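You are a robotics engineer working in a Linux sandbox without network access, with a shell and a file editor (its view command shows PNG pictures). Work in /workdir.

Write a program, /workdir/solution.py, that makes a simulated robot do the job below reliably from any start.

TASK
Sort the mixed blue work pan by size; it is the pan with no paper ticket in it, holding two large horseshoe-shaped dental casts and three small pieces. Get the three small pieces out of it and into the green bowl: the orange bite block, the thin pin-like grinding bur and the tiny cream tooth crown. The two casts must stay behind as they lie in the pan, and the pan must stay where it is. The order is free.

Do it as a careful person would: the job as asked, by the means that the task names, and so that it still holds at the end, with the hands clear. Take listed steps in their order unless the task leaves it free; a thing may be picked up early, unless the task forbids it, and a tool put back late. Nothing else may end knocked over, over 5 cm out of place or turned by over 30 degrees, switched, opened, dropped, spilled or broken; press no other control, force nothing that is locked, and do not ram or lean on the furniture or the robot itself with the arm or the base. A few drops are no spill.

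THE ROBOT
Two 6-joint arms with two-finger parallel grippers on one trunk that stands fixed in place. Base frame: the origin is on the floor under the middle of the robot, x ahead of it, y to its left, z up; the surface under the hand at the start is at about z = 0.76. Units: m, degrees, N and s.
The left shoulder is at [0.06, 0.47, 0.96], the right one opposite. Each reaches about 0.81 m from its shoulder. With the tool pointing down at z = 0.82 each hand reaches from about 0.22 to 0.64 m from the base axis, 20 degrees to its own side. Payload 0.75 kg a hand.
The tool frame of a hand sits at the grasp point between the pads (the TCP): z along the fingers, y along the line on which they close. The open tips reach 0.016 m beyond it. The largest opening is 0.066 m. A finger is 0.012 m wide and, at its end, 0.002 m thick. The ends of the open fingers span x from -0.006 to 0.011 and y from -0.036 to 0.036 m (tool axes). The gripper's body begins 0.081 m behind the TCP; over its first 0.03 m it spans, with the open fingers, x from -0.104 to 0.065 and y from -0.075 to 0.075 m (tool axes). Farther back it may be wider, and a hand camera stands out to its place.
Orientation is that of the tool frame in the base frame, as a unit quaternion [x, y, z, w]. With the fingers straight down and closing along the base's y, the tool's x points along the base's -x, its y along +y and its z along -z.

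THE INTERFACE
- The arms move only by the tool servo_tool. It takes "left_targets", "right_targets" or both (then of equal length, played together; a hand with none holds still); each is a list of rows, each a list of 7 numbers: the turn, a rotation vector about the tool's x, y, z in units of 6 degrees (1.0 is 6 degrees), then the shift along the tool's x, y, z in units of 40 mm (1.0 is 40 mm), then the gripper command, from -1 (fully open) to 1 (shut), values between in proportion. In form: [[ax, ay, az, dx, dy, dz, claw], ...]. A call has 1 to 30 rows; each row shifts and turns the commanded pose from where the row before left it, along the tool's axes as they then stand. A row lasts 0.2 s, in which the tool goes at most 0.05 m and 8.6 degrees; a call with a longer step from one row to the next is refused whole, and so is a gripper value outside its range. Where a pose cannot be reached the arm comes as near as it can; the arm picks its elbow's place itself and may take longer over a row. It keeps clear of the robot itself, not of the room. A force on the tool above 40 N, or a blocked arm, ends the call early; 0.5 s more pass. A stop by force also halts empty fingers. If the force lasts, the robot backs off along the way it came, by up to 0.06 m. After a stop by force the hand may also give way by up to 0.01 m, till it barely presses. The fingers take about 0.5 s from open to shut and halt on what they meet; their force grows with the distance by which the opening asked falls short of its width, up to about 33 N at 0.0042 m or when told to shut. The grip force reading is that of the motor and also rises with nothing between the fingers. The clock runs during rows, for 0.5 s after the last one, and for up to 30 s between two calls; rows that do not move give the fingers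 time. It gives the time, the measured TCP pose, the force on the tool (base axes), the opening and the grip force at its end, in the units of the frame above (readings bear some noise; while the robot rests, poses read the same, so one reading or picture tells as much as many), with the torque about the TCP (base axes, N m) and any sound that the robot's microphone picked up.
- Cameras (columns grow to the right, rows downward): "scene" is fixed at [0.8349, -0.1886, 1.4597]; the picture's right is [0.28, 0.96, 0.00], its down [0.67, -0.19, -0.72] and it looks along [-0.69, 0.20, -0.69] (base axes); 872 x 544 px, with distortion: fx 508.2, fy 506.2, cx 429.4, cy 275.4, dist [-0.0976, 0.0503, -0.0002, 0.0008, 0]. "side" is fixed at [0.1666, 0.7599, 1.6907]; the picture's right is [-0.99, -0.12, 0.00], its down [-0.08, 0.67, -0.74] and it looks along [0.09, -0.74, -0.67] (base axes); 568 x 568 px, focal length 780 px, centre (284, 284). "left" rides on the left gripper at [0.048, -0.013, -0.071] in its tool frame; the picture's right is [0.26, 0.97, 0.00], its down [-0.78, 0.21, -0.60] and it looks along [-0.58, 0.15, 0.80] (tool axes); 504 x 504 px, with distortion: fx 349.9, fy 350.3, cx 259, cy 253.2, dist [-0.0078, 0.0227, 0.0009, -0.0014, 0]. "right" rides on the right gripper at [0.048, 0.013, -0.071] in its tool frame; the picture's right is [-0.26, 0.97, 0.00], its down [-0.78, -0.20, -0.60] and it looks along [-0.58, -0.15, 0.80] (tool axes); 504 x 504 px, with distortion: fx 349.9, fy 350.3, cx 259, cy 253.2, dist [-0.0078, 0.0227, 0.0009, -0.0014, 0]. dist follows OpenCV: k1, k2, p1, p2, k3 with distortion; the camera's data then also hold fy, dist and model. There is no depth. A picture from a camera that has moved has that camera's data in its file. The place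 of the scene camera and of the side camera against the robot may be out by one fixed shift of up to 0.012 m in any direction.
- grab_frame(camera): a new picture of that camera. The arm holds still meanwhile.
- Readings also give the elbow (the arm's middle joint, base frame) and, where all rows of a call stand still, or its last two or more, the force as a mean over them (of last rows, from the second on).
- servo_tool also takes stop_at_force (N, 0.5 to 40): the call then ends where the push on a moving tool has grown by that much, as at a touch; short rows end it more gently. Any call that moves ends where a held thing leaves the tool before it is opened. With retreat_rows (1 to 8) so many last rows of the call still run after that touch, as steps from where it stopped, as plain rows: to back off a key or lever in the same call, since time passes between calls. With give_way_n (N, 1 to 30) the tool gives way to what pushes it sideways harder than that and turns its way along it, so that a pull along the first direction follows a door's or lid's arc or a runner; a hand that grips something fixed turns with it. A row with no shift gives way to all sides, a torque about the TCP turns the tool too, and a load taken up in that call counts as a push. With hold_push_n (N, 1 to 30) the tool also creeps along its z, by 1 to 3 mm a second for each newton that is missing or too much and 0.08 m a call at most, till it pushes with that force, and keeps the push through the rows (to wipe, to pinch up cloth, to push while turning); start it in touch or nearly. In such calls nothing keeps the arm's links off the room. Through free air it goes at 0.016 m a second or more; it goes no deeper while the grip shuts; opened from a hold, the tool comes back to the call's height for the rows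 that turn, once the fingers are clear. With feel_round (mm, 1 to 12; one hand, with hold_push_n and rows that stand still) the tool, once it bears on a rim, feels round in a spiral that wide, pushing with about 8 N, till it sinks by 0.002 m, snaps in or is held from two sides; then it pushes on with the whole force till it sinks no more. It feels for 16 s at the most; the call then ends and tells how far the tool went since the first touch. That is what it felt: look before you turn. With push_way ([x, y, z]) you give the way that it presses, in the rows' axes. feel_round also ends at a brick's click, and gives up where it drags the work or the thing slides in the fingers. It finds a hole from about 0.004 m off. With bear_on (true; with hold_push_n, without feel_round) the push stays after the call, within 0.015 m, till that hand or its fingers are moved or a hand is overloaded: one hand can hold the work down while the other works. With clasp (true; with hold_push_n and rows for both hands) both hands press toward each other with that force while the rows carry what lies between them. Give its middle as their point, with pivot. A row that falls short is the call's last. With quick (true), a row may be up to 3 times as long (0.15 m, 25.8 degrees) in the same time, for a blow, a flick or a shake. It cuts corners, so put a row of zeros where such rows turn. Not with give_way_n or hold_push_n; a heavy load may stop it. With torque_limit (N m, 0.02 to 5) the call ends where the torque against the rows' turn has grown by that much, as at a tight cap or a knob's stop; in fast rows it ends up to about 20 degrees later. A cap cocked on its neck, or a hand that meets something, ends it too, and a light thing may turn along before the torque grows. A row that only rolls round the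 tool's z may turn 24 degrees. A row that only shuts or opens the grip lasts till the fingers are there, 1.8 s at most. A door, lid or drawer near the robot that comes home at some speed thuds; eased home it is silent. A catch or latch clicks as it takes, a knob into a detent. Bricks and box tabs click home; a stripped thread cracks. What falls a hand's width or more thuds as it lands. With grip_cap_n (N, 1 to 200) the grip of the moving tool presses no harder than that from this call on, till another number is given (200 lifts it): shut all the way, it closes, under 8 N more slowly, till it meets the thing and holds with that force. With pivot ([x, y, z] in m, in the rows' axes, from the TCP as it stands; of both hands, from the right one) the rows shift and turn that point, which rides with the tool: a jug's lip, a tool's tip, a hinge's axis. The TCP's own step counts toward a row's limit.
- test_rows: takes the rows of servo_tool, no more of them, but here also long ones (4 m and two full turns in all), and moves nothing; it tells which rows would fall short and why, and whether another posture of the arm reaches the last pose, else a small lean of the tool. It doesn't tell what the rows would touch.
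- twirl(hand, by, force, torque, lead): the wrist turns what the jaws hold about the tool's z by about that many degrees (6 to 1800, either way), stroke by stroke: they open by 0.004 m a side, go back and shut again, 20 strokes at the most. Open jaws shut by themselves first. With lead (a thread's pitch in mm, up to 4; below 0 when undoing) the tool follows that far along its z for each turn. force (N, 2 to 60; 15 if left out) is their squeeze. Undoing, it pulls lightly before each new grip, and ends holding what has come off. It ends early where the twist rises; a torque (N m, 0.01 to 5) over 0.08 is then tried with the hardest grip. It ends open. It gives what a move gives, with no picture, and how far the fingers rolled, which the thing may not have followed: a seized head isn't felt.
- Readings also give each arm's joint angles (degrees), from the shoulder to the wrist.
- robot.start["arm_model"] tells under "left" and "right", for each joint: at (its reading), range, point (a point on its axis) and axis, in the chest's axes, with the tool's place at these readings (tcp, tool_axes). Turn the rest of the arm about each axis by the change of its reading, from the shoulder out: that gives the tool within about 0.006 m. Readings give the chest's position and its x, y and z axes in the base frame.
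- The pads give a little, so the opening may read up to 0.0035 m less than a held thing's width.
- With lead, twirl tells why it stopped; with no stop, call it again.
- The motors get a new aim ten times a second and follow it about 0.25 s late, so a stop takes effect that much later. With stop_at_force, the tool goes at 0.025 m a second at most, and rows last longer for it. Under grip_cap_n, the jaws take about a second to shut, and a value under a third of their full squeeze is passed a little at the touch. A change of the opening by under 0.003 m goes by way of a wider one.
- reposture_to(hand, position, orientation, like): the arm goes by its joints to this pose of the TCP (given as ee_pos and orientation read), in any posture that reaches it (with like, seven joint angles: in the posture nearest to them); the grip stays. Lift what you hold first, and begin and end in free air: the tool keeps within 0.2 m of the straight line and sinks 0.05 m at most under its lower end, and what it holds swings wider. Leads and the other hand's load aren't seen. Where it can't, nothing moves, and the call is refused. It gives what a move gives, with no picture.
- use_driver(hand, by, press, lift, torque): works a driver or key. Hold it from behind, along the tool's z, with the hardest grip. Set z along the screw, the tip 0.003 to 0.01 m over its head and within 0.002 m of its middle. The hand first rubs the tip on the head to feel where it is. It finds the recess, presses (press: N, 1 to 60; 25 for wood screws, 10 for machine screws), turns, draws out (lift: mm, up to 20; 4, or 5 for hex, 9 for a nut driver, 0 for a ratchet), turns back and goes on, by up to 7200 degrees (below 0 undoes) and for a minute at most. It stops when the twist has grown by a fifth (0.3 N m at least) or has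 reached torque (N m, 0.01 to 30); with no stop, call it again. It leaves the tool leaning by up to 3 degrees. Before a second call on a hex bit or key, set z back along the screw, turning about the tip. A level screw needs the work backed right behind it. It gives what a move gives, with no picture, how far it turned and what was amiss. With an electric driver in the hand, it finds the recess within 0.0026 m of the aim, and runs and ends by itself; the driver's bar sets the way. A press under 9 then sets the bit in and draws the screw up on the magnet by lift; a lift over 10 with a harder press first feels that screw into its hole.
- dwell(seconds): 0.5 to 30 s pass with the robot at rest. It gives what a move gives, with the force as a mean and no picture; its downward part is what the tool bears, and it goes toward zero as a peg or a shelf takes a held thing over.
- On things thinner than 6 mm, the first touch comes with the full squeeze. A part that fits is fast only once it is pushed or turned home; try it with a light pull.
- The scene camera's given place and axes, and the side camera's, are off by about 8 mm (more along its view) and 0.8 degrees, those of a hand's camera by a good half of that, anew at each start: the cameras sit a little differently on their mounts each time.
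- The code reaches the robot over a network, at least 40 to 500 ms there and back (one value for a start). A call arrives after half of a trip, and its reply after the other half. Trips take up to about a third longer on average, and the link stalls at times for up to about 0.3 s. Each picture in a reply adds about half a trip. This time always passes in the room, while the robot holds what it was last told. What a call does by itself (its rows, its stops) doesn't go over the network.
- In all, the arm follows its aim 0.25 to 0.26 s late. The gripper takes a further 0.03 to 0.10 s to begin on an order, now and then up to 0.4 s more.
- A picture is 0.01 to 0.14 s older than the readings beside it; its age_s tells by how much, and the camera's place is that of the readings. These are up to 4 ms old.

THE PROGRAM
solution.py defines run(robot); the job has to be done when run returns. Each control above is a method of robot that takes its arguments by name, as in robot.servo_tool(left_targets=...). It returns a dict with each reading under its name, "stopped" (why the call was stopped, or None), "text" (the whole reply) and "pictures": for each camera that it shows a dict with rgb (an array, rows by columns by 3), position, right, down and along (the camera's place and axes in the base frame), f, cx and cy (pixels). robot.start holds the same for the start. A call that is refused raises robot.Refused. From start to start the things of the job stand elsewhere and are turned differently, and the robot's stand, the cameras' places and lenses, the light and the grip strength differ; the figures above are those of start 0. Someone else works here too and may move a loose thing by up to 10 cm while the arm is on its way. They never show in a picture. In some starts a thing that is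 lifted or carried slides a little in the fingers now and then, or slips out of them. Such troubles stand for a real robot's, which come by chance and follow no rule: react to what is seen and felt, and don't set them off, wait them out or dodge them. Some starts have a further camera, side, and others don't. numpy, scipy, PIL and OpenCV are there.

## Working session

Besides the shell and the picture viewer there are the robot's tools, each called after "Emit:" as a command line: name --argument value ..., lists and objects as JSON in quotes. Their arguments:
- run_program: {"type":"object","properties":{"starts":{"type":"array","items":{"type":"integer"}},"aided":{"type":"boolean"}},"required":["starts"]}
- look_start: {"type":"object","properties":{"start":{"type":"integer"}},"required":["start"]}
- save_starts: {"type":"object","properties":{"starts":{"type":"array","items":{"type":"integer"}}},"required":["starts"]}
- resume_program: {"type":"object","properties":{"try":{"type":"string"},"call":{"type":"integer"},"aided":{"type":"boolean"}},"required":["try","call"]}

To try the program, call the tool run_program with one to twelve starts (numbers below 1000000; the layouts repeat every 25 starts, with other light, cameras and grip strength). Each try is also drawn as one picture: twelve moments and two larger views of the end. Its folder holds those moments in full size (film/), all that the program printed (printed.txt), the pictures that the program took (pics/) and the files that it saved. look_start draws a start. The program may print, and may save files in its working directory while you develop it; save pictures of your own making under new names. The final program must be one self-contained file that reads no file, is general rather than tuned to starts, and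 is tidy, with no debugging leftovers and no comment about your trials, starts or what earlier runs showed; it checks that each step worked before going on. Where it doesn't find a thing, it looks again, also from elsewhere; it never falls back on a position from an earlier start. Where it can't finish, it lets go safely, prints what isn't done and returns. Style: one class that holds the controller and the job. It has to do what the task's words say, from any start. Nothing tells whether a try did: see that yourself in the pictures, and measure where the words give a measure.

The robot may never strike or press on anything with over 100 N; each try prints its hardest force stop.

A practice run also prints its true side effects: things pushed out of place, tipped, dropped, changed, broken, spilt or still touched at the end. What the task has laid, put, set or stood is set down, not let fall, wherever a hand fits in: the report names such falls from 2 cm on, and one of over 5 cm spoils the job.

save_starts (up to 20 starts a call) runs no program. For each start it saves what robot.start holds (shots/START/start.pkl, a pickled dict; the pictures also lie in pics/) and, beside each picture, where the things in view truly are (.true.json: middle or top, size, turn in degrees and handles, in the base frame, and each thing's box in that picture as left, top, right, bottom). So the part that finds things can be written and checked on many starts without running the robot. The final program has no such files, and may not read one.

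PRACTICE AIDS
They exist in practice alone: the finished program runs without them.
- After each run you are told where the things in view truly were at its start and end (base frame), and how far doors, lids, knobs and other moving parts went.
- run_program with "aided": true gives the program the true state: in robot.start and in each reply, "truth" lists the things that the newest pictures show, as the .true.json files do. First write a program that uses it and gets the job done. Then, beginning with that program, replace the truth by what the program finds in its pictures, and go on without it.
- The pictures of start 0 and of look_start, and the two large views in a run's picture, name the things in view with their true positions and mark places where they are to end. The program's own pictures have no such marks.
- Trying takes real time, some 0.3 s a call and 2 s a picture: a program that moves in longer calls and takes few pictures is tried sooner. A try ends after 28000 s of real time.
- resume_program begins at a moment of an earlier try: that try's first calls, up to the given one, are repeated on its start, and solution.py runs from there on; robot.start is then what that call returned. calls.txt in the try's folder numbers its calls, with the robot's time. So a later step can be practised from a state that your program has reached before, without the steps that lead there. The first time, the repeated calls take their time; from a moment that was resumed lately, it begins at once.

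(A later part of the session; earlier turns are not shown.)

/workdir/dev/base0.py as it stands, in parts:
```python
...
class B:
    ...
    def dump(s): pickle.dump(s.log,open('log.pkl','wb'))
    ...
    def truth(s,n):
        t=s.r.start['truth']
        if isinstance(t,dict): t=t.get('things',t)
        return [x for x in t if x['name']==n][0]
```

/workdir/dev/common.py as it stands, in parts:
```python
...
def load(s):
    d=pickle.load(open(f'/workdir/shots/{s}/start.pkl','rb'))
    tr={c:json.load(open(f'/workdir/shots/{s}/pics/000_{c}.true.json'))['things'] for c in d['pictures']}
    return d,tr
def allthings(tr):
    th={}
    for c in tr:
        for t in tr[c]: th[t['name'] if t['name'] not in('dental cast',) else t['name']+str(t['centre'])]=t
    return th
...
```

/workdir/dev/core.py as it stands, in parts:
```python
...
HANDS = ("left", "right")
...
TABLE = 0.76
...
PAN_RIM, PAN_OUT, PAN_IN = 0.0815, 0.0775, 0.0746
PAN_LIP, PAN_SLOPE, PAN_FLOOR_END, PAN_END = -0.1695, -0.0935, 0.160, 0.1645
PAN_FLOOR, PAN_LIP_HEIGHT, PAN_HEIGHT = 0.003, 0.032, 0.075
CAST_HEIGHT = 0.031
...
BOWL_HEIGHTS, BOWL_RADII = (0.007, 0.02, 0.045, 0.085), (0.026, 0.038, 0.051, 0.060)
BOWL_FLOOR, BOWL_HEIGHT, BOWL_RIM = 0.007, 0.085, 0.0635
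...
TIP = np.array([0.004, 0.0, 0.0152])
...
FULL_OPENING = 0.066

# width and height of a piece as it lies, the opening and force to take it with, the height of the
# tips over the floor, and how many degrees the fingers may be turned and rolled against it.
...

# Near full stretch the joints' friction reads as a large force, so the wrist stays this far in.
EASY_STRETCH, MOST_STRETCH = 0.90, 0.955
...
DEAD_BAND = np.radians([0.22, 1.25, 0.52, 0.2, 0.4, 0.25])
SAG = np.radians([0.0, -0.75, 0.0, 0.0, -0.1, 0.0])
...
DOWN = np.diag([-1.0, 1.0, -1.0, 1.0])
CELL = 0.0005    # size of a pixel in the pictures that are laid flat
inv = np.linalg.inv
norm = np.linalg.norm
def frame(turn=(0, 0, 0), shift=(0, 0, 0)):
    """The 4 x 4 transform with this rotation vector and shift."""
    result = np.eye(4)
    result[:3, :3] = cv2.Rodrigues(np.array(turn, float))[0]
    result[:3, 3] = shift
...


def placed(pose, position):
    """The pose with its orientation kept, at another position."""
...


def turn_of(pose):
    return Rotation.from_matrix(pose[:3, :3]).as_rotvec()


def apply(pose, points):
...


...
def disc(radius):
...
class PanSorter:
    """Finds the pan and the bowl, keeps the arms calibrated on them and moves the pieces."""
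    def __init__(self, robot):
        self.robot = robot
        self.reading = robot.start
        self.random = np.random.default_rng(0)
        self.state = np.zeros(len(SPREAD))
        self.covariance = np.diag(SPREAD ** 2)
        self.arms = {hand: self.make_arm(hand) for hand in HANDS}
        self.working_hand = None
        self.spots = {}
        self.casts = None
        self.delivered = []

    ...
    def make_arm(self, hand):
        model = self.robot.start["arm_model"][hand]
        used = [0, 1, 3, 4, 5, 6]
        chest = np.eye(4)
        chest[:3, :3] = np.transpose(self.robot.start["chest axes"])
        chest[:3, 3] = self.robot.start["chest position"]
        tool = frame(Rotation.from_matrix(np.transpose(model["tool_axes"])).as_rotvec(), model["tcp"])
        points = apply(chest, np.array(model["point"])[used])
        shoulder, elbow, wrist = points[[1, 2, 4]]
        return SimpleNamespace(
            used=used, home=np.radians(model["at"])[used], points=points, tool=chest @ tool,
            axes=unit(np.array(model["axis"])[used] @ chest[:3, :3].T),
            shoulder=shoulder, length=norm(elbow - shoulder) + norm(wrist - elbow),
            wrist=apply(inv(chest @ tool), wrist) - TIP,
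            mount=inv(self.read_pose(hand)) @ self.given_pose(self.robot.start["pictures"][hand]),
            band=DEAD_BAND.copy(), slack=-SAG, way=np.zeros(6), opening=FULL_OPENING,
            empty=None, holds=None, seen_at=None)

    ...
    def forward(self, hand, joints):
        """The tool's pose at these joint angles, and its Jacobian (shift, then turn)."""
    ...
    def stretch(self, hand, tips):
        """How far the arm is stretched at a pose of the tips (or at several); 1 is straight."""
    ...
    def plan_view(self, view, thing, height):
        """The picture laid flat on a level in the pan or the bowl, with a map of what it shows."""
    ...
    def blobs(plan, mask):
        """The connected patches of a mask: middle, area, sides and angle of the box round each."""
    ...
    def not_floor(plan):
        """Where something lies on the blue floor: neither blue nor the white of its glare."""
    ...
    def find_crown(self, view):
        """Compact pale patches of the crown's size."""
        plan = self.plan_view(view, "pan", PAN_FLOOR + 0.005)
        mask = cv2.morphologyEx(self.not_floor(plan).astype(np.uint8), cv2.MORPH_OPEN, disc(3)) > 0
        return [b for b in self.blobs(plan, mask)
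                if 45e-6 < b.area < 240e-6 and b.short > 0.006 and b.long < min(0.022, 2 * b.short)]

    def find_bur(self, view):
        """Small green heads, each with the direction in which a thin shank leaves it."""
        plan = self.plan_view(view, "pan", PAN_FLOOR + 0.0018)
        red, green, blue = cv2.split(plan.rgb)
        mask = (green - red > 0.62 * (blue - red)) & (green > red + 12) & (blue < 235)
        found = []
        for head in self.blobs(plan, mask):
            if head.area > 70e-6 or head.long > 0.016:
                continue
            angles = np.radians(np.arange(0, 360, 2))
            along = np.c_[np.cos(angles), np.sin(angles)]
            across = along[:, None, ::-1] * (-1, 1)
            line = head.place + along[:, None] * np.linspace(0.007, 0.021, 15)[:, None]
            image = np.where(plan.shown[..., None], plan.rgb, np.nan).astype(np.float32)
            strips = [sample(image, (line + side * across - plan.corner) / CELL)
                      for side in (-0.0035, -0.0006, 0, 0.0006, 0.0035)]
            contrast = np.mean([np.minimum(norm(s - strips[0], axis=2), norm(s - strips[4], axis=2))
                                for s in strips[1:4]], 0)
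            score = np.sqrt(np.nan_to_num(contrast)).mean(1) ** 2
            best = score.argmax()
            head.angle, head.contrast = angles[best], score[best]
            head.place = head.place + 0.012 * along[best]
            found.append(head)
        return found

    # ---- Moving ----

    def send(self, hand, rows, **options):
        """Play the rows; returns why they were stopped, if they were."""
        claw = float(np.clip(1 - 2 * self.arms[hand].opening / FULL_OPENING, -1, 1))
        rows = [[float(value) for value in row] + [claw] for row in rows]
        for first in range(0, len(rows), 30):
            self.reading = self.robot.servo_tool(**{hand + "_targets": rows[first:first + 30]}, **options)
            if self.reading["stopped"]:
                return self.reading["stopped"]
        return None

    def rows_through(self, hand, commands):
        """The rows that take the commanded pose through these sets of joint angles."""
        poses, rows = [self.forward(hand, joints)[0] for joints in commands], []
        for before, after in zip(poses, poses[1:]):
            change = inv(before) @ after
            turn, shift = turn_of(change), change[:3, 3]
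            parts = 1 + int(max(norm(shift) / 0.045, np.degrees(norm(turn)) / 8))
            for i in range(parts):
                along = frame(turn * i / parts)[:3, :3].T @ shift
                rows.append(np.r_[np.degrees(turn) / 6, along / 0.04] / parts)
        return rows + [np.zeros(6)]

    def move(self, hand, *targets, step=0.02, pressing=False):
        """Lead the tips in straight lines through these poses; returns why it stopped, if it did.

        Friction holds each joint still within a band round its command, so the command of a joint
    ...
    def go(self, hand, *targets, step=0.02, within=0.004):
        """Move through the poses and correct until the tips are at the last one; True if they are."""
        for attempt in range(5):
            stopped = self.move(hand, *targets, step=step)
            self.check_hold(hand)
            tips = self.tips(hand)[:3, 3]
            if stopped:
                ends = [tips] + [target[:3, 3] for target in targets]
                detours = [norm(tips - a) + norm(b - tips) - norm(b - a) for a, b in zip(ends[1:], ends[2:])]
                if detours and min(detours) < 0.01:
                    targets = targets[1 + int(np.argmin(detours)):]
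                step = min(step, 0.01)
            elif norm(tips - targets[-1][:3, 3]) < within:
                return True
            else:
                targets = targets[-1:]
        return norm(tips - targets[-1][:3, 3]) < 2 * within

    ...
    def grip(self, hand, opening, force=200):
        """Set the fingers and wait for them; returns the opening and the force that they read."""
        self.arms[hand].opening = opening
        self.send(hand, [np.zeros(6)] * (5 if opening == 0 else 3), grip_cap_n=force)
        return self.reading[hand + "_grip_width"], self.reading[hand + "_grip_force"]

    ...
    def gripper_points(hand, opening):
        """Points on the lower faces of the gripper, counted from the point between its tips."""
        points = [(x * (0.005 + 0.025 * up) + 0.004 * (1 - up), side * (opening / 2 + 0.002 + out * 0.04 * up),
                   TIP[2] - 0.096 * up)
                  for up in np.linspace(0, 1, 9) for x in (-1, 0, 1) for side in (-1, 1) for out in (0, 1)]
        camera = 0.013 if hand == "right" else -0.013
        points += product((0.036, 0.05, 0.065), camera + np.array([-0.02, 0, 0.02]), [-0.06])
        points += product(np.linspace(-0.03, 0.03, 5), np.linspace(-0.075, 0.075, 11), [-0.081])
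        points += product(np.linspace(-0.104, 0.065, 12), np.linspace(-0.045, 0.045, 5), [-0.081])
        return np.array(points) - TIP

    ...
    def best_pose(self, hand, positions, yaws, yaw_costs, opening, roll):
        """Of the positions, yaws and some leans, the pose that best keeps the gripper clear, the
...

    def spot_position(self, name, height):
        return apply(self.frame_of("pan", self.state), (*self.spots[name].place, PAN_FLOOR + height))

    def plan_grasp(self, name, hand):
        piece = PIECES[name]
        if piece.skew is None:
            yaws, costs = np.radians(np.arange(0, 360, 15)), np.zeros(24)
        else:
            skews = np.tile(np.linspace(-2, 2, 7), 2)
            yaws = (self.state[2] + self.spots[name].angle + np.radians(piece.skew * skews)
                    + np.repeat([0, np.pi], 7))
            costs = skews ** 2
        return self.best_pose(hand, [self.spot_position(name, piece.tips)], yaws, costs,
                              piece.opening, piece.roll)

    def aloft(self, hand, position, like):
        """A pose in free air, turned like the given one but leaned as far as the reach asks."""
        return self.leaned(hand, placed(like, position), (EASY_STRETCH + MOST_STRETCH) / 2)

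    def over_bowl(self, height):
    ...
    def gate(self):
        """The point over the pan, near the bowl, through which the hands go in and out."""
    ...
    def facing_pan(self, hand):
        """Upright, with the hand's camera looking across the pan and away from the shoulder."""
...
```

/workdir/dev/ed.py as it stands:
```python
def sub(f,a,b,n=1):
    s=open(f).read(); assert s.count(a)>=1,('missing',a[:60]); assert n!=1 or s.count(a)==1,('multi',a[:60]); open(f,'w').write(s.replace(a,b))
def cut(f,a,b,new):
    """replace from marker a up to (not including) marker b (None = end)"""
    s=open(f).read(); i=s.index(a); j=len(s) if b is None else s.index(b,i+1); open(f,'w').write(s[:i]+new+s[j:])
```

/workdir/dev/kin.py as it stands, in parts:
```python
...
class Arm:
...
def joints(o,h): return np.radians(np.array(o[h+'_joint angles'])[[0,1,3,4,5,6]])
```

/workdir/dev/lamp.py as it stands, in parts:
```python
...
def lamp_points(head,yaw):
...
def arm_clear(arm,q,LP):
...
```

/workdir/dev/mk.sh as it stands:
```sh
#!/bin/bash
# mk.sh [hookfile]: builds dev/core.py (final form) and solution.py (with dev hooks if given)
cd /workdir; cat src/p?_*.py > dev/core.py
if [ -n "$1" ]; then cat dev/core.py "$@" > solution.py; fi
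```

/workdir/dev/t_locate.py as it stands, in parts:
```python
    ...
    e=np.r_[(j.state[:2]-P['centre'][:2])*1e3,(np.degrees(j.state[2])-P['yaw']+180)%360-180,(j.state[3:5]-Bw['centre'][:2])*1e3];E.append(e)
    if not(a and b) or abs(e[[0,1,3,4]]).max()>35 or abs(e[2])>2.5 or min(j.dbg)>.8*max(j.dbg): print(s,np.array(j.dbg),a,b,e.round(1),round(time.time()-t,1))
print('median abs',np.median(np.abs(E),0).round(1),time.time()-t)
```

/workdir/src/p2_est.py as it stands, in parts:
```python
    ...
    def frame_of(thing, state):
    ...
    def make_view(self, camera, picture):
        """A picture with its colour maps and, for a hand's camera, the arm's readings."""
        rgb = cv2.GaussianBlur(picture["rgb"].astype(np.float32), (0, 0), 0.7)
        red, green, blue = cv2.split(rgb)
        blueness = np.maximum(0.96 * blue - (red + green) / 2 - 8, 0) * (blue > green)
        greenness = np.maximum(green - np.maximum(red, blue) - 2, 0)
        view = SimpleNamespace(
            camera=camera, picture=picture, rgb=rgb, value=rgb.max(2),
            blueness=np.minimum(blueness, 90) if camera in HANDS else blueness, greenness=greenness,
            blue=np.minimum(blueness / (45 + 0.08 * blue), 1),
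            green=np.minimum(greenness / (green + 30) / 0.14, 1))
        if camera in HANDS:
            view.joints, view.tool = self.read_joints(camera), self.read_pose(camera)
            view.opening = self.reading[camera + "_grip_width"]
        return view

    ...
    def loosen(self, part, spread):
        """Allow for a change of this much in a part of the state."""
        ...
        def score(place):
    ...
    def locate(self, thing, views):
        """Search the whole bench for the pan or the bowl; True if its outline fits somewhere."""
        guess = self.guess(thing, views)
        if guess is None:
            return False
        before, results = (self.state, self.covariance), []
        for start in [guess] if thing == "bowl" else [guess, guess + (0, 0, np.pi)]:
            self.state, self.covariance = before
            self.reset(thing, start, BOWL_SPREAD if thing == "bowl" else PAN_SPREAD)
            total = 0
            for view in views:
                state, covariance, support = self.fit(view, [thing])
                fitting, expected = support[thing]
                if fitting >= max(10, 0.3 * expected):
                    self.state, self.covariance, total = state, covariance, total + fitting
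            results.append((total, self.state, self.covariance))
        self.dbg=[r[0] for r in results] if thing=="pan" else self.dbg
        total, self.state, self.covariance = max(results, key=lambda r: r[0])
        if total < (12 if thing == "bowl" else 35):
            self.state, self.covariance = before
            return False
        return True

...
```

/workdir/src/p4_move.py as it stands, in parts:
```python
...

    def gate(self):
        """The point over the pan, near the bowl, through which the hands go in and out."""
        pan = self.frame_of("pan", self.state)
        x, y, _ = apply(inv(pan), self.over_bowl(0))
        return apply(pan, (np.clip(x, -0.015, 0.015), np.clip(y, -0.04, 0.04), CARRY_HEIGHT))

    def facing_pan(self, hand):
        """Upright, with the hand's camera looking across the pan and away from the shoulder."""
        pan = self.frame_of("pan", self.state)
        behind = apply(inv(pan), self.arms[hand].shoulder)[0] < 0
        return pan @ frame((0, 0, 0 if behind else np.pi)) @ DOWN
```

```bash
cd /workdir; python - <<'E'
import sys; sys.path.insert(0,'dev')
from ed import *
f='src/p4_move.py'
sub('src/p2_est.py','        self.dbg=[r[0] for r in results] if thing=="pan" else self.dbg\n','')
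sub('dev/t_locate.py'," or min(j.dbg)>.8*max(j.dbg): print(s,np.array(j.dbg),",": print(s,")
cut(f,'        points += product((0.036','        return np.array(points) - TIP','''        points += product((0.042, 0.052, 0.062), camera + np.array([-0.014, 0, 0.014]), (-0.062, -0.081))
        points += product(np.linspace(-0.03, 0.03, 5), np.linspace(-0.075, 0.075, 11), [-0.081])
        points += product(np.linspace(-0.104, -0.04, 6), np.linspace(-0.04, 0.04, 5), [-0.085])
''')
cut(f,'    def spot_position(','    def plan_grasp(','''    def grasp_pose(self, name, hand, like):
        """The pose, turned like the given one, in which the open fingers straddle the piece."""
        piece = PIECES[name]
        middle = apply(self.frame_of("pan", self.state), (*self.spots[name].place, PAN_FLOOR + piece.size[2] / 2))
        lowest = (self.gripper_points(hand, piece.opening) @ like[2, :3]).min()
        return placed(like, middle + like[:3, 2] * (piece.tips - lowest - piece.size[2] / 2) / like[2, 2])

''')
cut(f,'        return self.best_pose(hand, [self.spot_position','    def aloft(','''        position = self.grasp_pose(name, hand, DOWN)[:3, 3]
        return self.best_pose(hand, [position], yaws, costs, piece.opening, piece.roll)

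    def release_pose(self, name, hand, view):
        """The pose in which the held piece is just over the bowl's floor, or over what lies there."""
        piece, bowl = PIECES[name], self.frame_of("bowl", self.state)
        middle, support = np.zeros(2), BOWL_FLOOR
        if "bite block" in self.delivered:
            support += PIECES["bite block"].size[2]
            block = self.block_in_bowl
            if block is not None:
                along = np.array([np.cos(block.angle), np.sin(block.angle)])
                middle = block.place + along * (0.008 if name == "bur" else -0.008)
        elif "crown" in self.delivered:
            support += PIECES["crown"].size[2]
        shifts = [(0, 0)] + [(r * np.cos(a), r * np.sin(a)) for r in (0.005, 0.01)
                             for a in np.radians(np.arange(0, 360, 60))]
        positions = apply(bowl, [(*(middle + shift), support + 0.004) for shift in shifts])
        turns = np.array([0, -0.4, 0.4, -0.8, 0.8])
        pose = self.best_pose(hand, positions, self.yaw_of(self.tips(hand)) + turns, 2 * turns ** 2,
                              piece.size[1] + RELEASE_GAP, 7).pose
        points = np.vstack([self.gripper_points(hand, piece.size[1] + RELEASE_GAP)[:12], self.arms[hand].load])
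        x, y, z = apply(inv(bowl) @ pose, points).T
        under = np.maximum(np.interp(np.hypot(x, y), BOWL_RADII, BOWL_HEIGHTS), support)
        return raised(pose, (under - z).max() + 0.002)

    @staticmethod
    def yaw_of(pose):
        return np.arctan2(-pose[1, 0], -pose[0, 0])

    def turning_to(self, hand, target):
        """Poses that lead to the target, turning the way that does not wind up the wrist."""
        here, twists = self.tips(hand), []
        for pose in (here, target):
            x, y = pose[:2, 3] - self.arms[hand].shoulder[:2]
            twists.append((self.yaw_of(pose) - np.arctan2(y, x) + np.pi) % (2 * np.pi) - np.pi)
        if abs(twists[1] - twists[0]) < 2:
            return [target]
        halfway = frame((0, 0, self.yaw_of(here) + (twists[1] - twists[0]) / 2)) @ DOWN
        return [self.aloft(hand, (here[:3, 3] + target[:3, 3]) / 2, halfway), target]

''')
f='src/p0_head.py'
cut(f,'# width and height','# Near full','''# Each piece: its size as it lies, the opening and the force to take it with, the height of the tips
# over the floor, and how many degrees the fingers may well be turned and rolled against it.
PIECES = {
    "bite block": SimpleNamespace(size=(0.050, 0.026, 0.012), opening=0.046, force=15, tips=0.002,
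                                  skew=5, roll=7),
    "bur": SimpleNamespace(size=(0.027, 0.0024, 0.003), opening=0.016, force=200, tips=0.0,
                           skew=18, roll=3),
    "crown": SimpleNamespace(size=(0.010, 0.010, 0.010), opening=0.025, force=12, tips=0.002,
                             skew=None, roll=7),
}
RELEASE_GAP = 0.010
TRIES = 5

# Heights of the tips over the table. The hands stay low, as a lamp hangs over the bench.
PARK_HEIGHT, ENTRY_HEIGHT, CARRY_HEIGHT = 0.16, 0.14, 0.105
HOVER = 0.04

''')
sub(f,'def turn_of(','''def raised(pose, height):
    return frame(shift=(0, 0, height)) @ pose


def turn_of(''')
sub(f,'''        self.casts = None
''','''        self.cast_votes = 0
        self.casts = None
        self.block_in_bowl = None
''')
sub('src/p1_kin.py','empty=None, holds=None,','empty=None, holds=None, load=None,')
f='src/p4_move.py'
sub(f,'''            self.check_hold(hand)
''','''            if not self.still_holds(hand):
                return False
''')
f='src/p3_det.py'
cut(f,'        return [b for b in self.blobs(plan, mask)\n','    def find_bur','''        found = []
        for b in self.blobs(plan, mask):
            if 45e-6 < b.area < 240e-6 and b.short > 0.006 and b.long < min(0.022, 2 * b.short):
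                inside = b.inside.astype(np.uint8)
                ring = cv2.dilate(inside, disc(16)) > cv2.dilate(inside, disc(6))
                b.merit = (plan.shown & ~mask)[ring].mean()
                found.append(b)
        return [b for b in found if b.merit > 0.6]

''')
sub(f,'head.angle, head.contrast = angles[best], score[best]','head.angle, head.merit = angles[best], score[best]')
sub(f,'''            found.append(head)
        return found
''','''            found.append(head)
        return [head for head in found if head.merit > 20]

    def map_casts(self, view):
        """Add the large pale things in this view to the map of what the fingers must avoid."""
        plan = self.plan_view(view, "pan", CAST_HEIGHT / 2)
        red, _, blue = cv2.split(plan.rgb)
        cast = np.zeros_like(plan.shown)
        for b in self.blobs(plan, self.not_floor(plan)):
            if b.area > 3e-4 and np.median((red - blue)[b.inside] / (red[b.inside] + 20)) < 0.2:
                cast |= b.inside
        self.cast_votes = self.cast_votes + 2.0 * cast - plan.shown
        self.casts = CELL * cv2.distanceTransform((self.cast_votes <= 0).astype(np.uint8), cv2.DIST_L2, 3)

    def sight(self, view, name):
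        """Note where the view shows the piece in the pan; False if it does not show it."""
        if name == "bite block":
            block = self.find_block(view)
            found = [block] if block and block.area > 5e-4 else []
        else:
            found = sorted(self.find_bur(view) if name == "bur" else self.find_crown(view),
                           key=lambda b: -b.merit)
        known = self.spots.get(name)
        near = [b for b in found if known and norm(b.place - known.place) < 0.012]
        if near and name == "bite block" and not near[0].whole:
            return True
        if found:
            self.spots[name] = (near or found)[0]
        return bool(found)
''')
E
cat > src/p5_job.py <<'E'
    # ---- The job ----

    def rise(self, hand):
        """Bring the tips up out of the pan or the bowl, if they are down in one."""
        tips = self.tips(hand)
        depth = TABLE + CARRY_HEIGHT - tips[2, 3]
        if depth < 0.012:
            return True
        x, y, z = apply(inv(self.frame_of("pan", self.state)), tips[:3, 3])
        if abs(x) > PAN_OUT or abs(y) > PAN_END:
            return self.go(hand, raised(tips, depth), step=0.015)
        return self.go(hand, raised(tips, max(0, HOVER + 0.01 - z)), self.aloft(hand, self.gate(), tips),
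                       step=0.015)

    def park(self, hand):
        """Draw the hand back towards the robot, then down and to its own side."""
        self.rise(hand)
        tips = self.tips(hand)
        if hand == self.working_hand:
            back = self.aloft(hand, self.over_bowl(CARRY_HEIGHT + 0.01), tips)
            self.working_hand = None
        else:
            back = frame(shift=(-0.04, 0, 0)) @ tips
        self.go(hand, back, placed(back, (*back[:2, 3], TABLE + PARK_HEIGHT)), step=0.03, within=0.015)
        rest = placed(DOWN, (0.21, 0.72 * self.arms[hand].shoulder[1], TABLE + PARK_HEIGHT))
        self.go(hand, *self.turning_to(hand, rest), step=0.035, within=0.015)

    def bring(self, hand):
        """Park the other hand, and bring this one over the bowl, where it finds its bearings."""
        if hand == self.working_hand:
            return
        if self.working_hand:
            self.park(self.working_hand)
        arm = self.arms[hand]
        if arm.empty is None:
            arm.empty = self.grip(hand, 0)
        arm.opening = FULL_OPENING
        self.working_hand = hand
        for _ in range(3):
            entry = self.aloft(hand, self.over_bowl(ENTRY_HEIGHT), self.facing_pan(hand))
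            self.go(hand, *self.turning_to(hand, entry), step=0.03, within=0.008)
            self.look(hand)
            if norm(self.over_bowl(ENTRY_HEIGHT) - self.tips(hand)[:3, 3]) < 0.035:
                break

    def to_gate(self, hand, like, shift=(0, 0, 0)):
        self.rise(hand)
        target = self.aloft(hand, self.gate() + self.frame_of("pan", self.state)[:3, :3] @ shift, like)
        return self.go(hand, *self.turning_to(hand, target), step=0.025, within=0.006)

    def search_pan(self, hand, name):
        """Look into the pan, from several sides if need be, until the piece is seen."""
        self.arms[hand].opening = FULL_OPENING
        for turn, shift in ((0, (0, 0, 0)), (0, (-0.035, -0.03, 0.01)), (-1.3, (0, 0, 0)),
                            (1.3, (0, -0.03, 0)), (0, (0.025, -0.07, 0))):
            self.to_gate(hand, frame((0, 0, turn)) @ self.facing_pan(hand), shift)
            view = self.look(hand)
            self.map_casts(view)
            seen = [n for n in PIECES if n not in self.delivered and self.sight(view, n)]
            if name in seen:
                return True
        return False

    def still_holds(self, hand):
        """False if the fingers are meant to hold a piece and read as if shut on nothing."""
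        arm = self.arms[hand]
        if not arm.holds:
            return True
        width, force = self.reading[hand + "_grip_width"], self.reading[hand + "_grip_force"]
        if arm.holds == "bur":
            return width < 0.006 and (width - arm.empty[0]) / 0.0006 + (force - arm.empty[1]) / 7 > 0.8
        return 0.3 < width / PIECES[arm.holds].size[1] < 1.6

    def line_up(self, name, hand, like, height):
        """Hold the tips at this height over the piece, by sight; False if it is not where it was."""
        for _ in range(4):
            before = self.grasp_pose(name, hand, like)
            self.go(hand, raised(before, height), step=0.015, within=0.0025)
            if not self.sight(self.look(hand), name):
                return False
            target = self.grasp_pose(name, hand, like)
            if norm(target[:2, 3] - before[:2, 3]) > 0.015:
                return False
            if norm(target[:2, 3] - self.tips(hand)[:2, 3]) < (0.005 if height > 0.03 else 0.003):
                break
        return True

    def pick(self, name, hand):
        """Take the piece and lift it off the pan's floor; True if it is in the fingers."""
        piece, arm = PIECES[name], self.arms[hand]
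        grasp = self.plan_grasp(name, hand)
        if grasp.cost > 100 or grasp.room < -0.002:
            return False
        arm.opening = piece.opening
        self.to_gate(hand, grasp.pose)
        if not all(self.line_up(name, hand, grasp.pose, height) for height in (HOVER, piece.size[2] + 0.005)):
            return False

        target = self.grasp_pose(name, hand, grasp.pose)
        if name == "bur":
            self.go(hand, raised(target, 0.004), step=0.004, within=0.002)
            if not self.touch_down(hand, target[2, 3] - 0.008):
                return False
        else:
            self.move(hand, raised(target, 0.004), step=0.005)
            self.move(hand, target, step=0.004)
        self.grip(hand, 0, piece.force)
        self.loosen("pan", (0.002, 0.002, 0.01))

        tips, spot = self.tips(hand), self.spots[name]
        arm.holds = name
        box = np.array(list(product((-0.5, 0.5), (-0.5, 0.5), (0, 1)))) * piece.size
        lying = self.frame_of("pan", self.state) @ frame((0, 0, spot.angle), (*spot.place, PAN_FLOOR))
        arm.load = apply(inv(tips) @ lying, box)
        return self.still_holds(hand) and self.go(hand, raised(tips, HOVER), step=0.012, within=0.008)

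    def put(self, name, hand):
        """Carry the held piece over to the bowl and set it down there; True if it was let go there."""
        arm = self.arms[hand]
        like = self.tips(hand)
        self.go(hand, self.aloft(hand, self.gate(), like), self.aloft(hand, self.over_bowl(CARRY_HEIGHT), like),
                within=0.008)
        target = None
        for _ in range(4):
            if not self.still_holds(hand):
                return False
            view = self.look(hand)
            target = self.release_pose(name, hand, view)
            above = raised(target, TABLE + CARRY_HEIGHT - target[2, 3])
            near = norm(above[:3, 3] - self.tips(hand)[:3, 3]) < 0.02
            self.go(hand, above)
            if near:
                break
        if not self.go(hand, raised(target, 0.02), step=0.015, within=0.003) and not self.still_holds(hand):
            return False
        self.move(hand, raised(target, 0.004), step=0.006)
        self.move(hand, target, step=0.004)
        if not self.still_holds(hand):
            return False
        arm.holds = None
        self.grip(hand, self.reading[hand + "_grip_width"] + RELEASE_GAP + 0.002, PIECES[name].force)
        self.loosen("bowl", (0.002, 0.002))
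        self.go(hand, raised(target, 0.025), step=0.008, within=0.008)
        return True

    def check_bowl(self, name, hand):
        """Look into the bowl from above; True if the piece is seen there."""
        tips = self.tips(hand)
        self.arms[hand].opening = 0.03
        self.go(hand, raised(tips, TABLE + 0.07 - tips[2, 3]), step=0.015, within=0.008)
        view = self.look(hand)
        self.block_in_bowl = self.find_block(view, "bowl") or self.block_in_bowl
        return True

    def transfer(self, name):
        """One try at getting the piece from the pan into the bowl."""
        if name not in self.spots and not self.search_pan(self.working_hand, name):
            return False
        costs = {hand: self.plan_grasp(name, hand).cost + 4 * (hand != self.working_hand) for hand in HANDS}
        hand = min(costs, key=costs.get)
        if hand != self.working_hand:
            self.bring(hand)
            if not self.search_pan(hand, name):
                return False
        done = self.pick(name, hand) and self.put(name, hand)
        self.arms[hand].holds = None
        del self.spots[name]
        if not done:
            self.grip(hand, PIECES[name].opening)
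        return done and self.check_bowl(name, hand)

    def sort(self):
        for hand in HANDS:
            self.park(hand)
        if not self.survey_bench(["pan", "bowl"]):
            return
        self.bring(min(HANDS, key=lambda hand: self.stretch(hand, placed(DOWN, self.gate()))))
        for _, name in product(range(TRIES), PIECES):
            if name not in self.delivered and self.transfer(name):
                self.delivered.append(name)

    def run(self):
        try:
            self.sort()
        except self.robot.Refused as refusal:
            print("The robot refused a call:", refusal)
        if self.working_hand:
            self.park(self.working_hand)
        missing = [name for name in PIECES if name not in self.delivered]
        print("Not in the bowl: " + ", ".join(missing) if missing else "All three pieces are in the bowl.")


def run(robot):
    PanSorter(robot).run()
E
cat > dev/hook.py <<'E'


# ======== development hooks (not in the final program) ========
import pickle, time, traceback
USE_TRUTH = True
np.set_printoptions(precision=1, suppress=True, linewidth=200, floatmode='fixed', sign=' ')
class Spy:
    def __init__(s, r): s.r = r; s.start = r.start; s.Refused = r.Refused; s.log = []; s.truth = {}; s.job = None; s.note(r.start); s.lines = []
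    def note(s, o):
        for t in o.get('truth') or []: s.truth[t['name']] = t
    def __getattr__(s, name):
        def call(**kw):
            o = getattr(s.r, name)(**kw); s.note(o); j = s.job
            e = {k: v for k, v in o.items() if k != 'pictures'}
            if o.get('pictures'): e['pictures'] = {c: dict(p, rgb=cv2.imencode('.png', p['rgb'])[1]) for c, p in o['pictures'].items()}
            s.log.append(dict(call=name, kw=kw, o=e, stack=[f.name for f in traceback.extract_stack() if hasattr(PanSorter, f.name)], state=j.state.copy(), cov=j.covariance.copy(), holds={h: a.holds for h, a in j.arms.items()}, delivered=list(j.delivered)))
            if o.get('stopped'): j.say('STOP', o['stopped'][:160])
            if 'sound' in o.get('text', '').lower(): j.say('SOUND', [l for l in o['text'].split('\n') if 'sound' in l.lower()])
            return o
        return call
NAMES = {'bite block': 'bite block', 'bur': 'grinding bur', 'crown': 'porcelain crown'}
class Dev(PanSorter):
    def say(s, *a): s.robot.lines.append(f"{len(s.robot.log):3d} {s.reading['time_s']:5.1f} " + ' '.join(map(str, a)))
    def true_spot(s, name):
        T = s.robot.truth
        if NAMES[name] not in T or 'blue work pan' not in T: return None
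        P = T['blue work pan']; Tp = frame((0, 0, np.radians(P['yaw'])), (*P['centre'][:2], TABLE)); t = T[NAMES[name]]
        return SimpleNamespace(place=apply(inv(Tp), t['centre'])[:2], angle=np.radians(t['yaw'] - P['yaw'] + (90 if name == 'bur' else 0)), whole=True, z=t['centre'][2])
    def move(s, hand, *targets, **kw):
        r = super().move(hand, *targets, **kw); a = s.arms[hand]; t = s.tips(hand)
        s.say('  mv', hand[0], s.robot.log[-1]['stack'][-4:-1][0] if 0 else '/'.join(n for n in s.robot.log[-1]['stack'] if n not in ('run', 'sort', 'transfer', 'move', 'send')), 'z%.1f' % ((t[2, 3] - TABLE) * 1e3), 'err', (t[:3, 3] - targets[-1][:3, 3]) * 1e3, 'rot%.1f' % np.degrees(norm(turn_of(inv(t) @ targets[-1]))), 'F', np.round(s.reading[hand + '_ft_force']).astype(int), 'w', s.reading[hand + '_grip_width'])
        s.robot.log[-1].update(target=targets[-1], band=a.band.copy(), slack=a.slack.copy(), way=a.way.copy())
        return r
    def look(s, hand):
        v = super().look(hand); s.say('  look', {k: (int(a), b) for k, (a, b) in v.support.items()}); 
        [e for e in s.robot.log if e['kw'].get('camera') == hand][-1].update(after=s.state.copy(), reading={k: x for k, x in s.reading.items() if k != 'pictures'})
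        return v
    def sight(s, view, name):
        r = super().sight(view, name); t = s.true_spot(name)
        s.say('  sight', name, r, r and s.spots[name].place * 1e3, 'err', r and t and (s.spots[name].place - t.place) * 1e3)
        if USE_TRUTH and t and (not r or norm(s.spots[name].place - t.place) > .006) and abs(t.place[0]) < PAN_IN:
            s.say('TRUTH USED', name); s.spots[name] = t; r = True
        return r
    def plan_grasp(s, name, hand):
        g = super().plan_grasp(name, hand)
        if g.cost < 100: s.say('  plan', name, hand, Rotation.from_matrix(g.pose[:3, :3] @ DOWN[:3, :3]).as_euler('ZYX', degrees=True).round(), 'cost %.1f room %.0f st %.3f' % (g.cost, g.room * 1e3, s.stretch(hand, g.pose)))
        return g
def traced(name):
    def f(s, *a, **k):
        r = getattr(PanSorter, name)(s, *a, **k); s.say(name.upper(), *[x for x in a if isinstance(x, (str, float, list))], '->', r); return r
    setattr(Dev, name, f)
for _n in ('survey_bench', 'pick', 'put', 'check_bowl', 'search_pan', 'touch_down', 'grip', 'bring'): traced(_n)
def run(robot):
    spy = Spy(robot); job = Dev(spy); spy.job = job
    try: job.run()
    except Exception: print(traceback.format_exc()[-900:])
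    finally:
        open('trace.txt', 'w').write('\n'.join(spy.lines) + '\n')
        start = dict(robot.start, pictures={c: dict(p, rgb=cv2.imencode('.png', p['rgb'])[1]) for c, p in robot.start['pictures'].items()})
        pickle.dump(dict(start=start, log=spy.log), open('log.pkl', 'wb'))
        print('t', job.reading['time_s'], 'calls', len(spy.log), [l[10:60] for l in spy.lines if 'False' in l and l[10] != ' ' or 'STOP' in l or 'TRUTH' in l][:8])
E
dev/mk.sh dev/hook.py
cat > dev/t_mock.py <<'E'
"""perfect follower: checks paths against the lamp and the joint limits"""
import sys; sys.path.insert(0,'dev')
from common import load,allthings
from core import *
from kin import Arm,joints
from lamp import *
import traceback
class Mock(PanSorter):
    def survey_bench(s,things,views=()): return True
    def look(s,h): return None
    def map_casts(s,v): pass
    def find_block(s,*a): return None
    def sight(s,v,n): s.spots[n]=SimpleNamespace(place=np.array({'bite block':(0.001,0),'bur':(-.011,.055),'crown':(0,.1)}[n]),angle=np.pi/2*(n!='bur'));return True
    def still_holds(s,h): return True
    def touch_down(s,h,d): return True
    def grip(s,h,o,f=0): s.arms[h].opening=o;return 0,0
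    def send(s,*a,**k): return None
    def rows_through(s,h,C):
        s.rows+=len(PanSorter.rows_through(s,h,C))+2.5;tag=[f.name for f in traceback.extract_stack()];tag=[t for t in tag if t in('park','bring','search_pan','pick','put','check_bowl')][-1]
        for q in C:
            s.clear[tag]=min(s.clear.get(tag,999),round(arm_clear(s.A[h],q,s.LP)*1e3));s.q7=max(s.q7,abs(np.degrees(q[5])));s.qlim=[np.minimum(s.qlim[0],q),np.maximum(s.qlim[1],q)]
        return []
    def inverse(s,h,T,q):
        s.last=PanSorter.inverse(s,h,T,q);return s.last
    def move(s,h,*T,**k):
        rj=s.read_joints;n=[0]
        def fake(hh):
            n[0]+=1;return rj(hh)
        PanSorter.move(s,h,*T,**k);q=s.last;P=s.forward(h,q)[0];s.reading=dict(s.reading);a=s.arms[h];a.band=DEAD_BAND*.01;a.slack=-SAG*0
        s.reading[h+'_joint angles']=np.degrees(np.insert(q,2,0));s.reading[h+'_ee_pos']=P[:3,3];s.reading[h+'_orientation']=Rotation.from_matrix(P[:3,:3]).as_quat()
    def pick(s,n,h):
        g=s.plan_grasp(n,h);s.txt+=f" | {h[0]} {Rotation.from_matrix(g.pose[:3,:3]@DOWN[:3,:3]).as_euler('ZYX',degrees=True).round().astype(int)} r{g.room*1e3:.0f} s{s.stretch(h,g.pose):.2f}";return PanSorter.pick(s,n,h)
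for st in map(int,sys.argv[1:]):
    d,tr=load(st);th=allthings(tr);P=th['blue work pan'];j=Mock(SimpleNamespace(start=d,Refused=KeyboardInterrupt));j.clear={};j.q7=0;j.txt='';j.rows=0;j.qlim=[9,-9]
    j.state[:3]=[*P['centre'][:2],np.radians(P['yaw'])];j.state[3:5]=th['green mixing bowl']['centre'][:2];j.LP=lamp_points(np.array(th['lamp head']['centre']),j.state[2]);j.A={h:Arm(d,h) for h in HANDS}
    c0=min(round(arm_clear(j.A[h],joints(d,h),j.LP)*1e3) for h in HANDS)
    j.sort();j.park(j.working_hand);print(st,'start',c0,j.clear,'q7 %.0f'%j.q7,'elbow',np.degrees([j.qlim[0][2],j.qlim[1][2]]).round(),'t %.0f'%(j.rows*.2),j.txt)
E
export OMP_NUM_THREADS=1; python dev/t_mock.py 0 1 2 4 5 > /tmp/o2 & python dev/t_mock.py 6 11 26 31 36 ; wait; cat /tmp/o2
```

```text
6 start 43 {'park': 43, 'bring': 79, 'search_pan': 39, 'pick': 30, 'put': 30, 'check_bowl': 133} q7 67 elbow [ 30. 139.] t 89  | l [-90  -5   0] r15 s0.89 | l [0 5 0] r16 s0.85 | l [-45   0   0] r14 s0.79
11 start 51 {'park': 51, 'bring': 79, 'search_pan': 39, 'pick': 30, 'put': 30, 'check_bowl': 133} q7 66 elbow [ 56. 139.] t 88  | l [-90  -5   0] r15 s0.89 | l [0 5 0] r16 s0.85 | l [-45   0   0] r14 s0.80
26 start 48 {'park': 48, 'bring': 79, 'search_pan': 39, 'pick': 30, 'put': 30, 'check_bowl': 133} q7 66 elbow [ 60. 139.] t 88  | l [-90  -5   0] r15 s0.89 | l [0 5 0] r16 s0.85 | l [-45   0   0] r14 s0.80
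31 start 45 {'park': 45, 'bring': 79, 'search_pan': 39, 'pick': 30, 'put': 30, 'check_bowl': 133} q7 65 elbow [ 41. 139.] t 89  | l [-90  -5   0] r15 s0.89 | l [0 5 0] r16 s0.85 | l [-45   0   0] r14 s0.80
36 start 47 {'park': 47, 'bring': 79, 'search_pan': 39, 'pick': 30, 'put': 30, 'check_bowl': 133} q7 67 elbow [ 44. 139.] t 88  | l [-90  -5   0] r15 s0.89 | l [0 5 0] r16 s0.85 | l [-45   0   0] r14 s0.80
0 start 50 {'park': 50, 'bring': 124, 'search_pan': 108, 'pick': 103, 'put': 104, 'check_bowl': 156} q7 142 elbow [ 44. 139.] t 93  | r [ 90 -10   0] r16 s0.90 | r [-168    5   -3] r8 s0.95 | r [ 60 -20   3] r10 s0.95
1 start 45 {'park': 45, 'bring': 79, 'search_pan': 39, 'pick': 30, 'put': 30, 'check_bowl': 133} q7 66 elbow [ 59. 139.] t 88  | l [-90  -5   0] r15 s0.89 | l [0 5 0] r16 s0.85 | l [-45   0   0] r14 s0.80
2 start 96 {'park': 96, 'bring': 125, 'search_pan': 75, 'pick': 71, 'put': 71, 'check_bowl': 153} q7 91 elbow [ 89. 139.] t 88  | r [45  0  0] r17 s0.59 | r [-45   5   0] r16 s0.68 | r [30  0  0] r23 s0.75
4 start 23 {'park': 18, 'bring': 77, 'search_pan': 39, 'pick': 19, 'put': 19, 'check_bowl': 132} q7 65 elbow [ 54. 139.] t 90  | l [-93 -15   0] r12 s0.91 | l [0 5 0] r16 s0.92 | l [-45   0   0] r14 s0.85
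5 start 65 {'park': 65, 'bring': 89, 'search_pan': 49, 'pick': 24, 'put': 24, 'check_bowl': 142} q7 129 elbow [ 47. 139.] t 92  | l [-93 -20   0] r11 s0.95 | l [180   5   0] r9 s0.92 | l [-45   0   0] r14 s0.91
```

```bash
cd /workdir; python - <<'E'
import sys; sys.path.insert(0,'dev')
from ed import *
f='src/p4_move.py'
cut(f,'    def gate(','    def facing_pan','''    def gate(self, near):
        """The point over the pan's middle part through which to go to or from a place in it."""
        pan = self.frame_of("pan", self.state)
        x, y, _ = apply(inv(pan), near)
        return apply(pan, (np.clip(x, -0.015, 0.015), np.clip(y, -0.04, 0.04), CARRY_HEIGHT))

''')
f='src/p5_job.py'
sub(f,'''        return self.go(hand, raised(tips, max(0, HOVER + 0.01 - z)), self.aloft(hand, self.gate(), tips),
                       step=0.015)''','''        gate = self.aloft(hand, self.gate(tips[:3, 3]), tips)
        return self.go(hand, raised(tips, max(0, HOVER + 0.01 - z)), gate, step=0.015)''')
cut(f,'    def to_gate(','    def search_pan','''    def fly_to(self, hand, position, like):
        self.rise(hand)
        return self.go(hand, *self.turning_to(hand, self.aloft(hand, position, like)), step=0.025, within=0.006)

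''')
sub(f,'''            self.to_gate(hand, frame((0, 0, turn)) @ self.facing_pan(hand), shift)''','''            position = self.gate(self.over_bowl(0)) + self.frame_of("pan", self.state)[:3, :3] @ shift
            self.fly_to(hand, position, frame((0, 0, turn)) @ self.facing_pan(hand))''')
sub(f,'self.to_gate(hand, grasp.pose)','self.fly_to(hand, self.gate(grasp.pose[:3, 3]), grasp.pose)')
sub(f,'''        self.go(hand, self.aloft(hand, self.gate(), like), self.aloft(hand, self.over_bowl(CARRY_HEIGHT), like),
                within=0.008)''','''        way = (self.gate(like[:3, 3]), self.over_bowl(CARRY_HEIGHT))
        self.go(hand, *(self.aloft(hand, position, like) for position in way), within=0.008)''')
sub(f,'''        self.bring(min(HANDS, key=lambda hand: self.stretch(hand, placed(DOWN, self.gate()))))''','''        gate = placed(DOWN, self.gate(self.over_bowl(0)))
        self.bring(min(HANDS, key=lambda hand: self.stretch(hand, gate)))''')
E
dev/mk.sh dev/hook.py; python dev/t_mock.py 4 5 | cut -c1-130
```

```text
4 start 23 {'park': 18, 'bring': 77, 'search_pan': 39, 'pick': 27, 'put': 27, 'check_bowl': 132} q7 65 elbow [ 54. 139.] t 90  | l
5 start 65 {'park': 65, 'bring': 89, 'search_pan': 49, 'pick': 36, 'put': 36, 'check_bowl': 142} q7 129 elbow [ 47. 139.] t 92  | 
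```

Emit:
run_program --starts '[1]' --aided true

```text
start 1: the program ran to its end; ended at 164 s after 81 calls; force stops 0; side effects: none; picture: runs/005_start1/film.png
truly, at the start (base frame, m): bite block middle [0.406, 0.04, 0.769], turned -90.0 degrees; green mixing bowl middle [0.262, 0.08, 0.803], turned -90.0 degrees; grinding bur middle [0.392, 0.095, 0.764], turned -90.0 degrees; porcelain crown middle [0.405, 0.14, 0.768], turned -90.0 degrees; dental cast middle [0.375, -0.079, 0.777], turned 61.0 degrees; dental cast middle [0.439, -0.025, 0.777], turned -79.0 degrees; lamp head middle [0.423, 0.24, 1.257], turned to -0.0 degrees (shut 0.0, open 35.0); blue work pan middle [0.405, 0.04, 0.797], turned 0.0 degrees; lamp button middle [0.407, 0.2, 1.302], slid to -0.0 (shut 0.0, open 0.003); blue spatula middle [0.558, -0.055, 0.771], turned 26.0 degrees; paper tissue middle [0.545, -0.042, 0.768]; locking tweezers leaf middle [0.468, -0.255, 0.768], turned to 4.5 degrees (shut 0.0, open 4.0); stirring stick middle [0.59, -0.187, 0.82], turned -1.0 degrees; stirring stick middle [0.59, -0.199, 0.819], turned 2.0 degrees; locking tweezers middle [0.464, -0.252, 0.761], turned 89.0 degrees; paper tissue middle [0.57, -0.057, 0.769]
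truly, at the end (base frame, m): bite block middle [0.263, 0.078, 0.77], turned -89.0 degrees; green mixing bowl middle [0.262, 0.08, 0.803], turned -90.0 degrees; grinding bur middle [0.264, 0.087, 0.777], turned -92.0 degrees; porcelain crown middle [0.27, 0.065, 0.781], turned -90.0 degrees; dental cast middle [0.377, -0.083, 0.777], turned 60.0 degrees; dental cast middle [0.442, -0.031, 0.777], turned -80.0 degrees; pink flask lid middle [0.388, -0.543, 0.975], turned -90.0 degrees; pink flask middle [0.388, -0.543, 0.866], turned -90.0 degrees; powder jar lid middle [0.488, -0.344, 0.84], turned to 128.0 degrees (shut 0.0, open 170.0); syringe cap middle [0.464, 0.364, 0.767], turned 92.0 degrees; glaze syringe middle [0.466, 0.313, 0.767], turned 92.0 degrees; tweezers slide lock middle [0.467, -0.314, 0.765], slid to 0.0 (shut 0.0, open 0.08); orange lid middle [0.497, -0.463, 0.889], turned -90.0 degrees; ceramic-tipped tweezers leaf middle [0.485, 0.312, 0.767], turned to 4.5 degrees (shut 0.0, open 4.0); locking tweezers leaf middle [0.468, -0.255, 0.768], turned to 4.5 degrees (shut 0.0, open 4.0); syringe plunger middle [0.468, 0.235, 0.767], slid to -0.0 (shut 0.0, open 0.045)
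truly, parts that move: lamp head turns from 0 (shut) to 35 (open) degrees: -0 at the start, -0 to -0 on the way, -0 at the end; lamp button slides from 0 (shut) to 3 (open) mm: -0 at the start, -0 to -0 on the way, -0 at the end; locking tweezers leaf turns from 0 (shut) to 4 (open) degrees: 4.5 at the start, 4.5 to 4.5 on the way, 4.5 at the end; syringe plunger slides from 0 (shut) to 45 (open) mm: -0 at the start, -0 to -0 on the way, -0 at the end; ceramic-tipped tweezers leaf turns from 0 (shut) to 4 (open) degrees: 4.5 at the start, 4.5 to 4.5 on the way, 4.5 at the end; powder jar lid turns from 0 (shut) to 170 (open) degrees: 128 at the start, 128 to 128 on the way, 128 at the end; tweezers slide lock slides from 0 (shut) to 80 (open) mm: 0 at the start, 0 to 0 on the way, 0 at the end
All three pieces are in the bowl.
t 164.2 calls 81 ['TRUTH USED crown', 'TRUTH USED crown']
```

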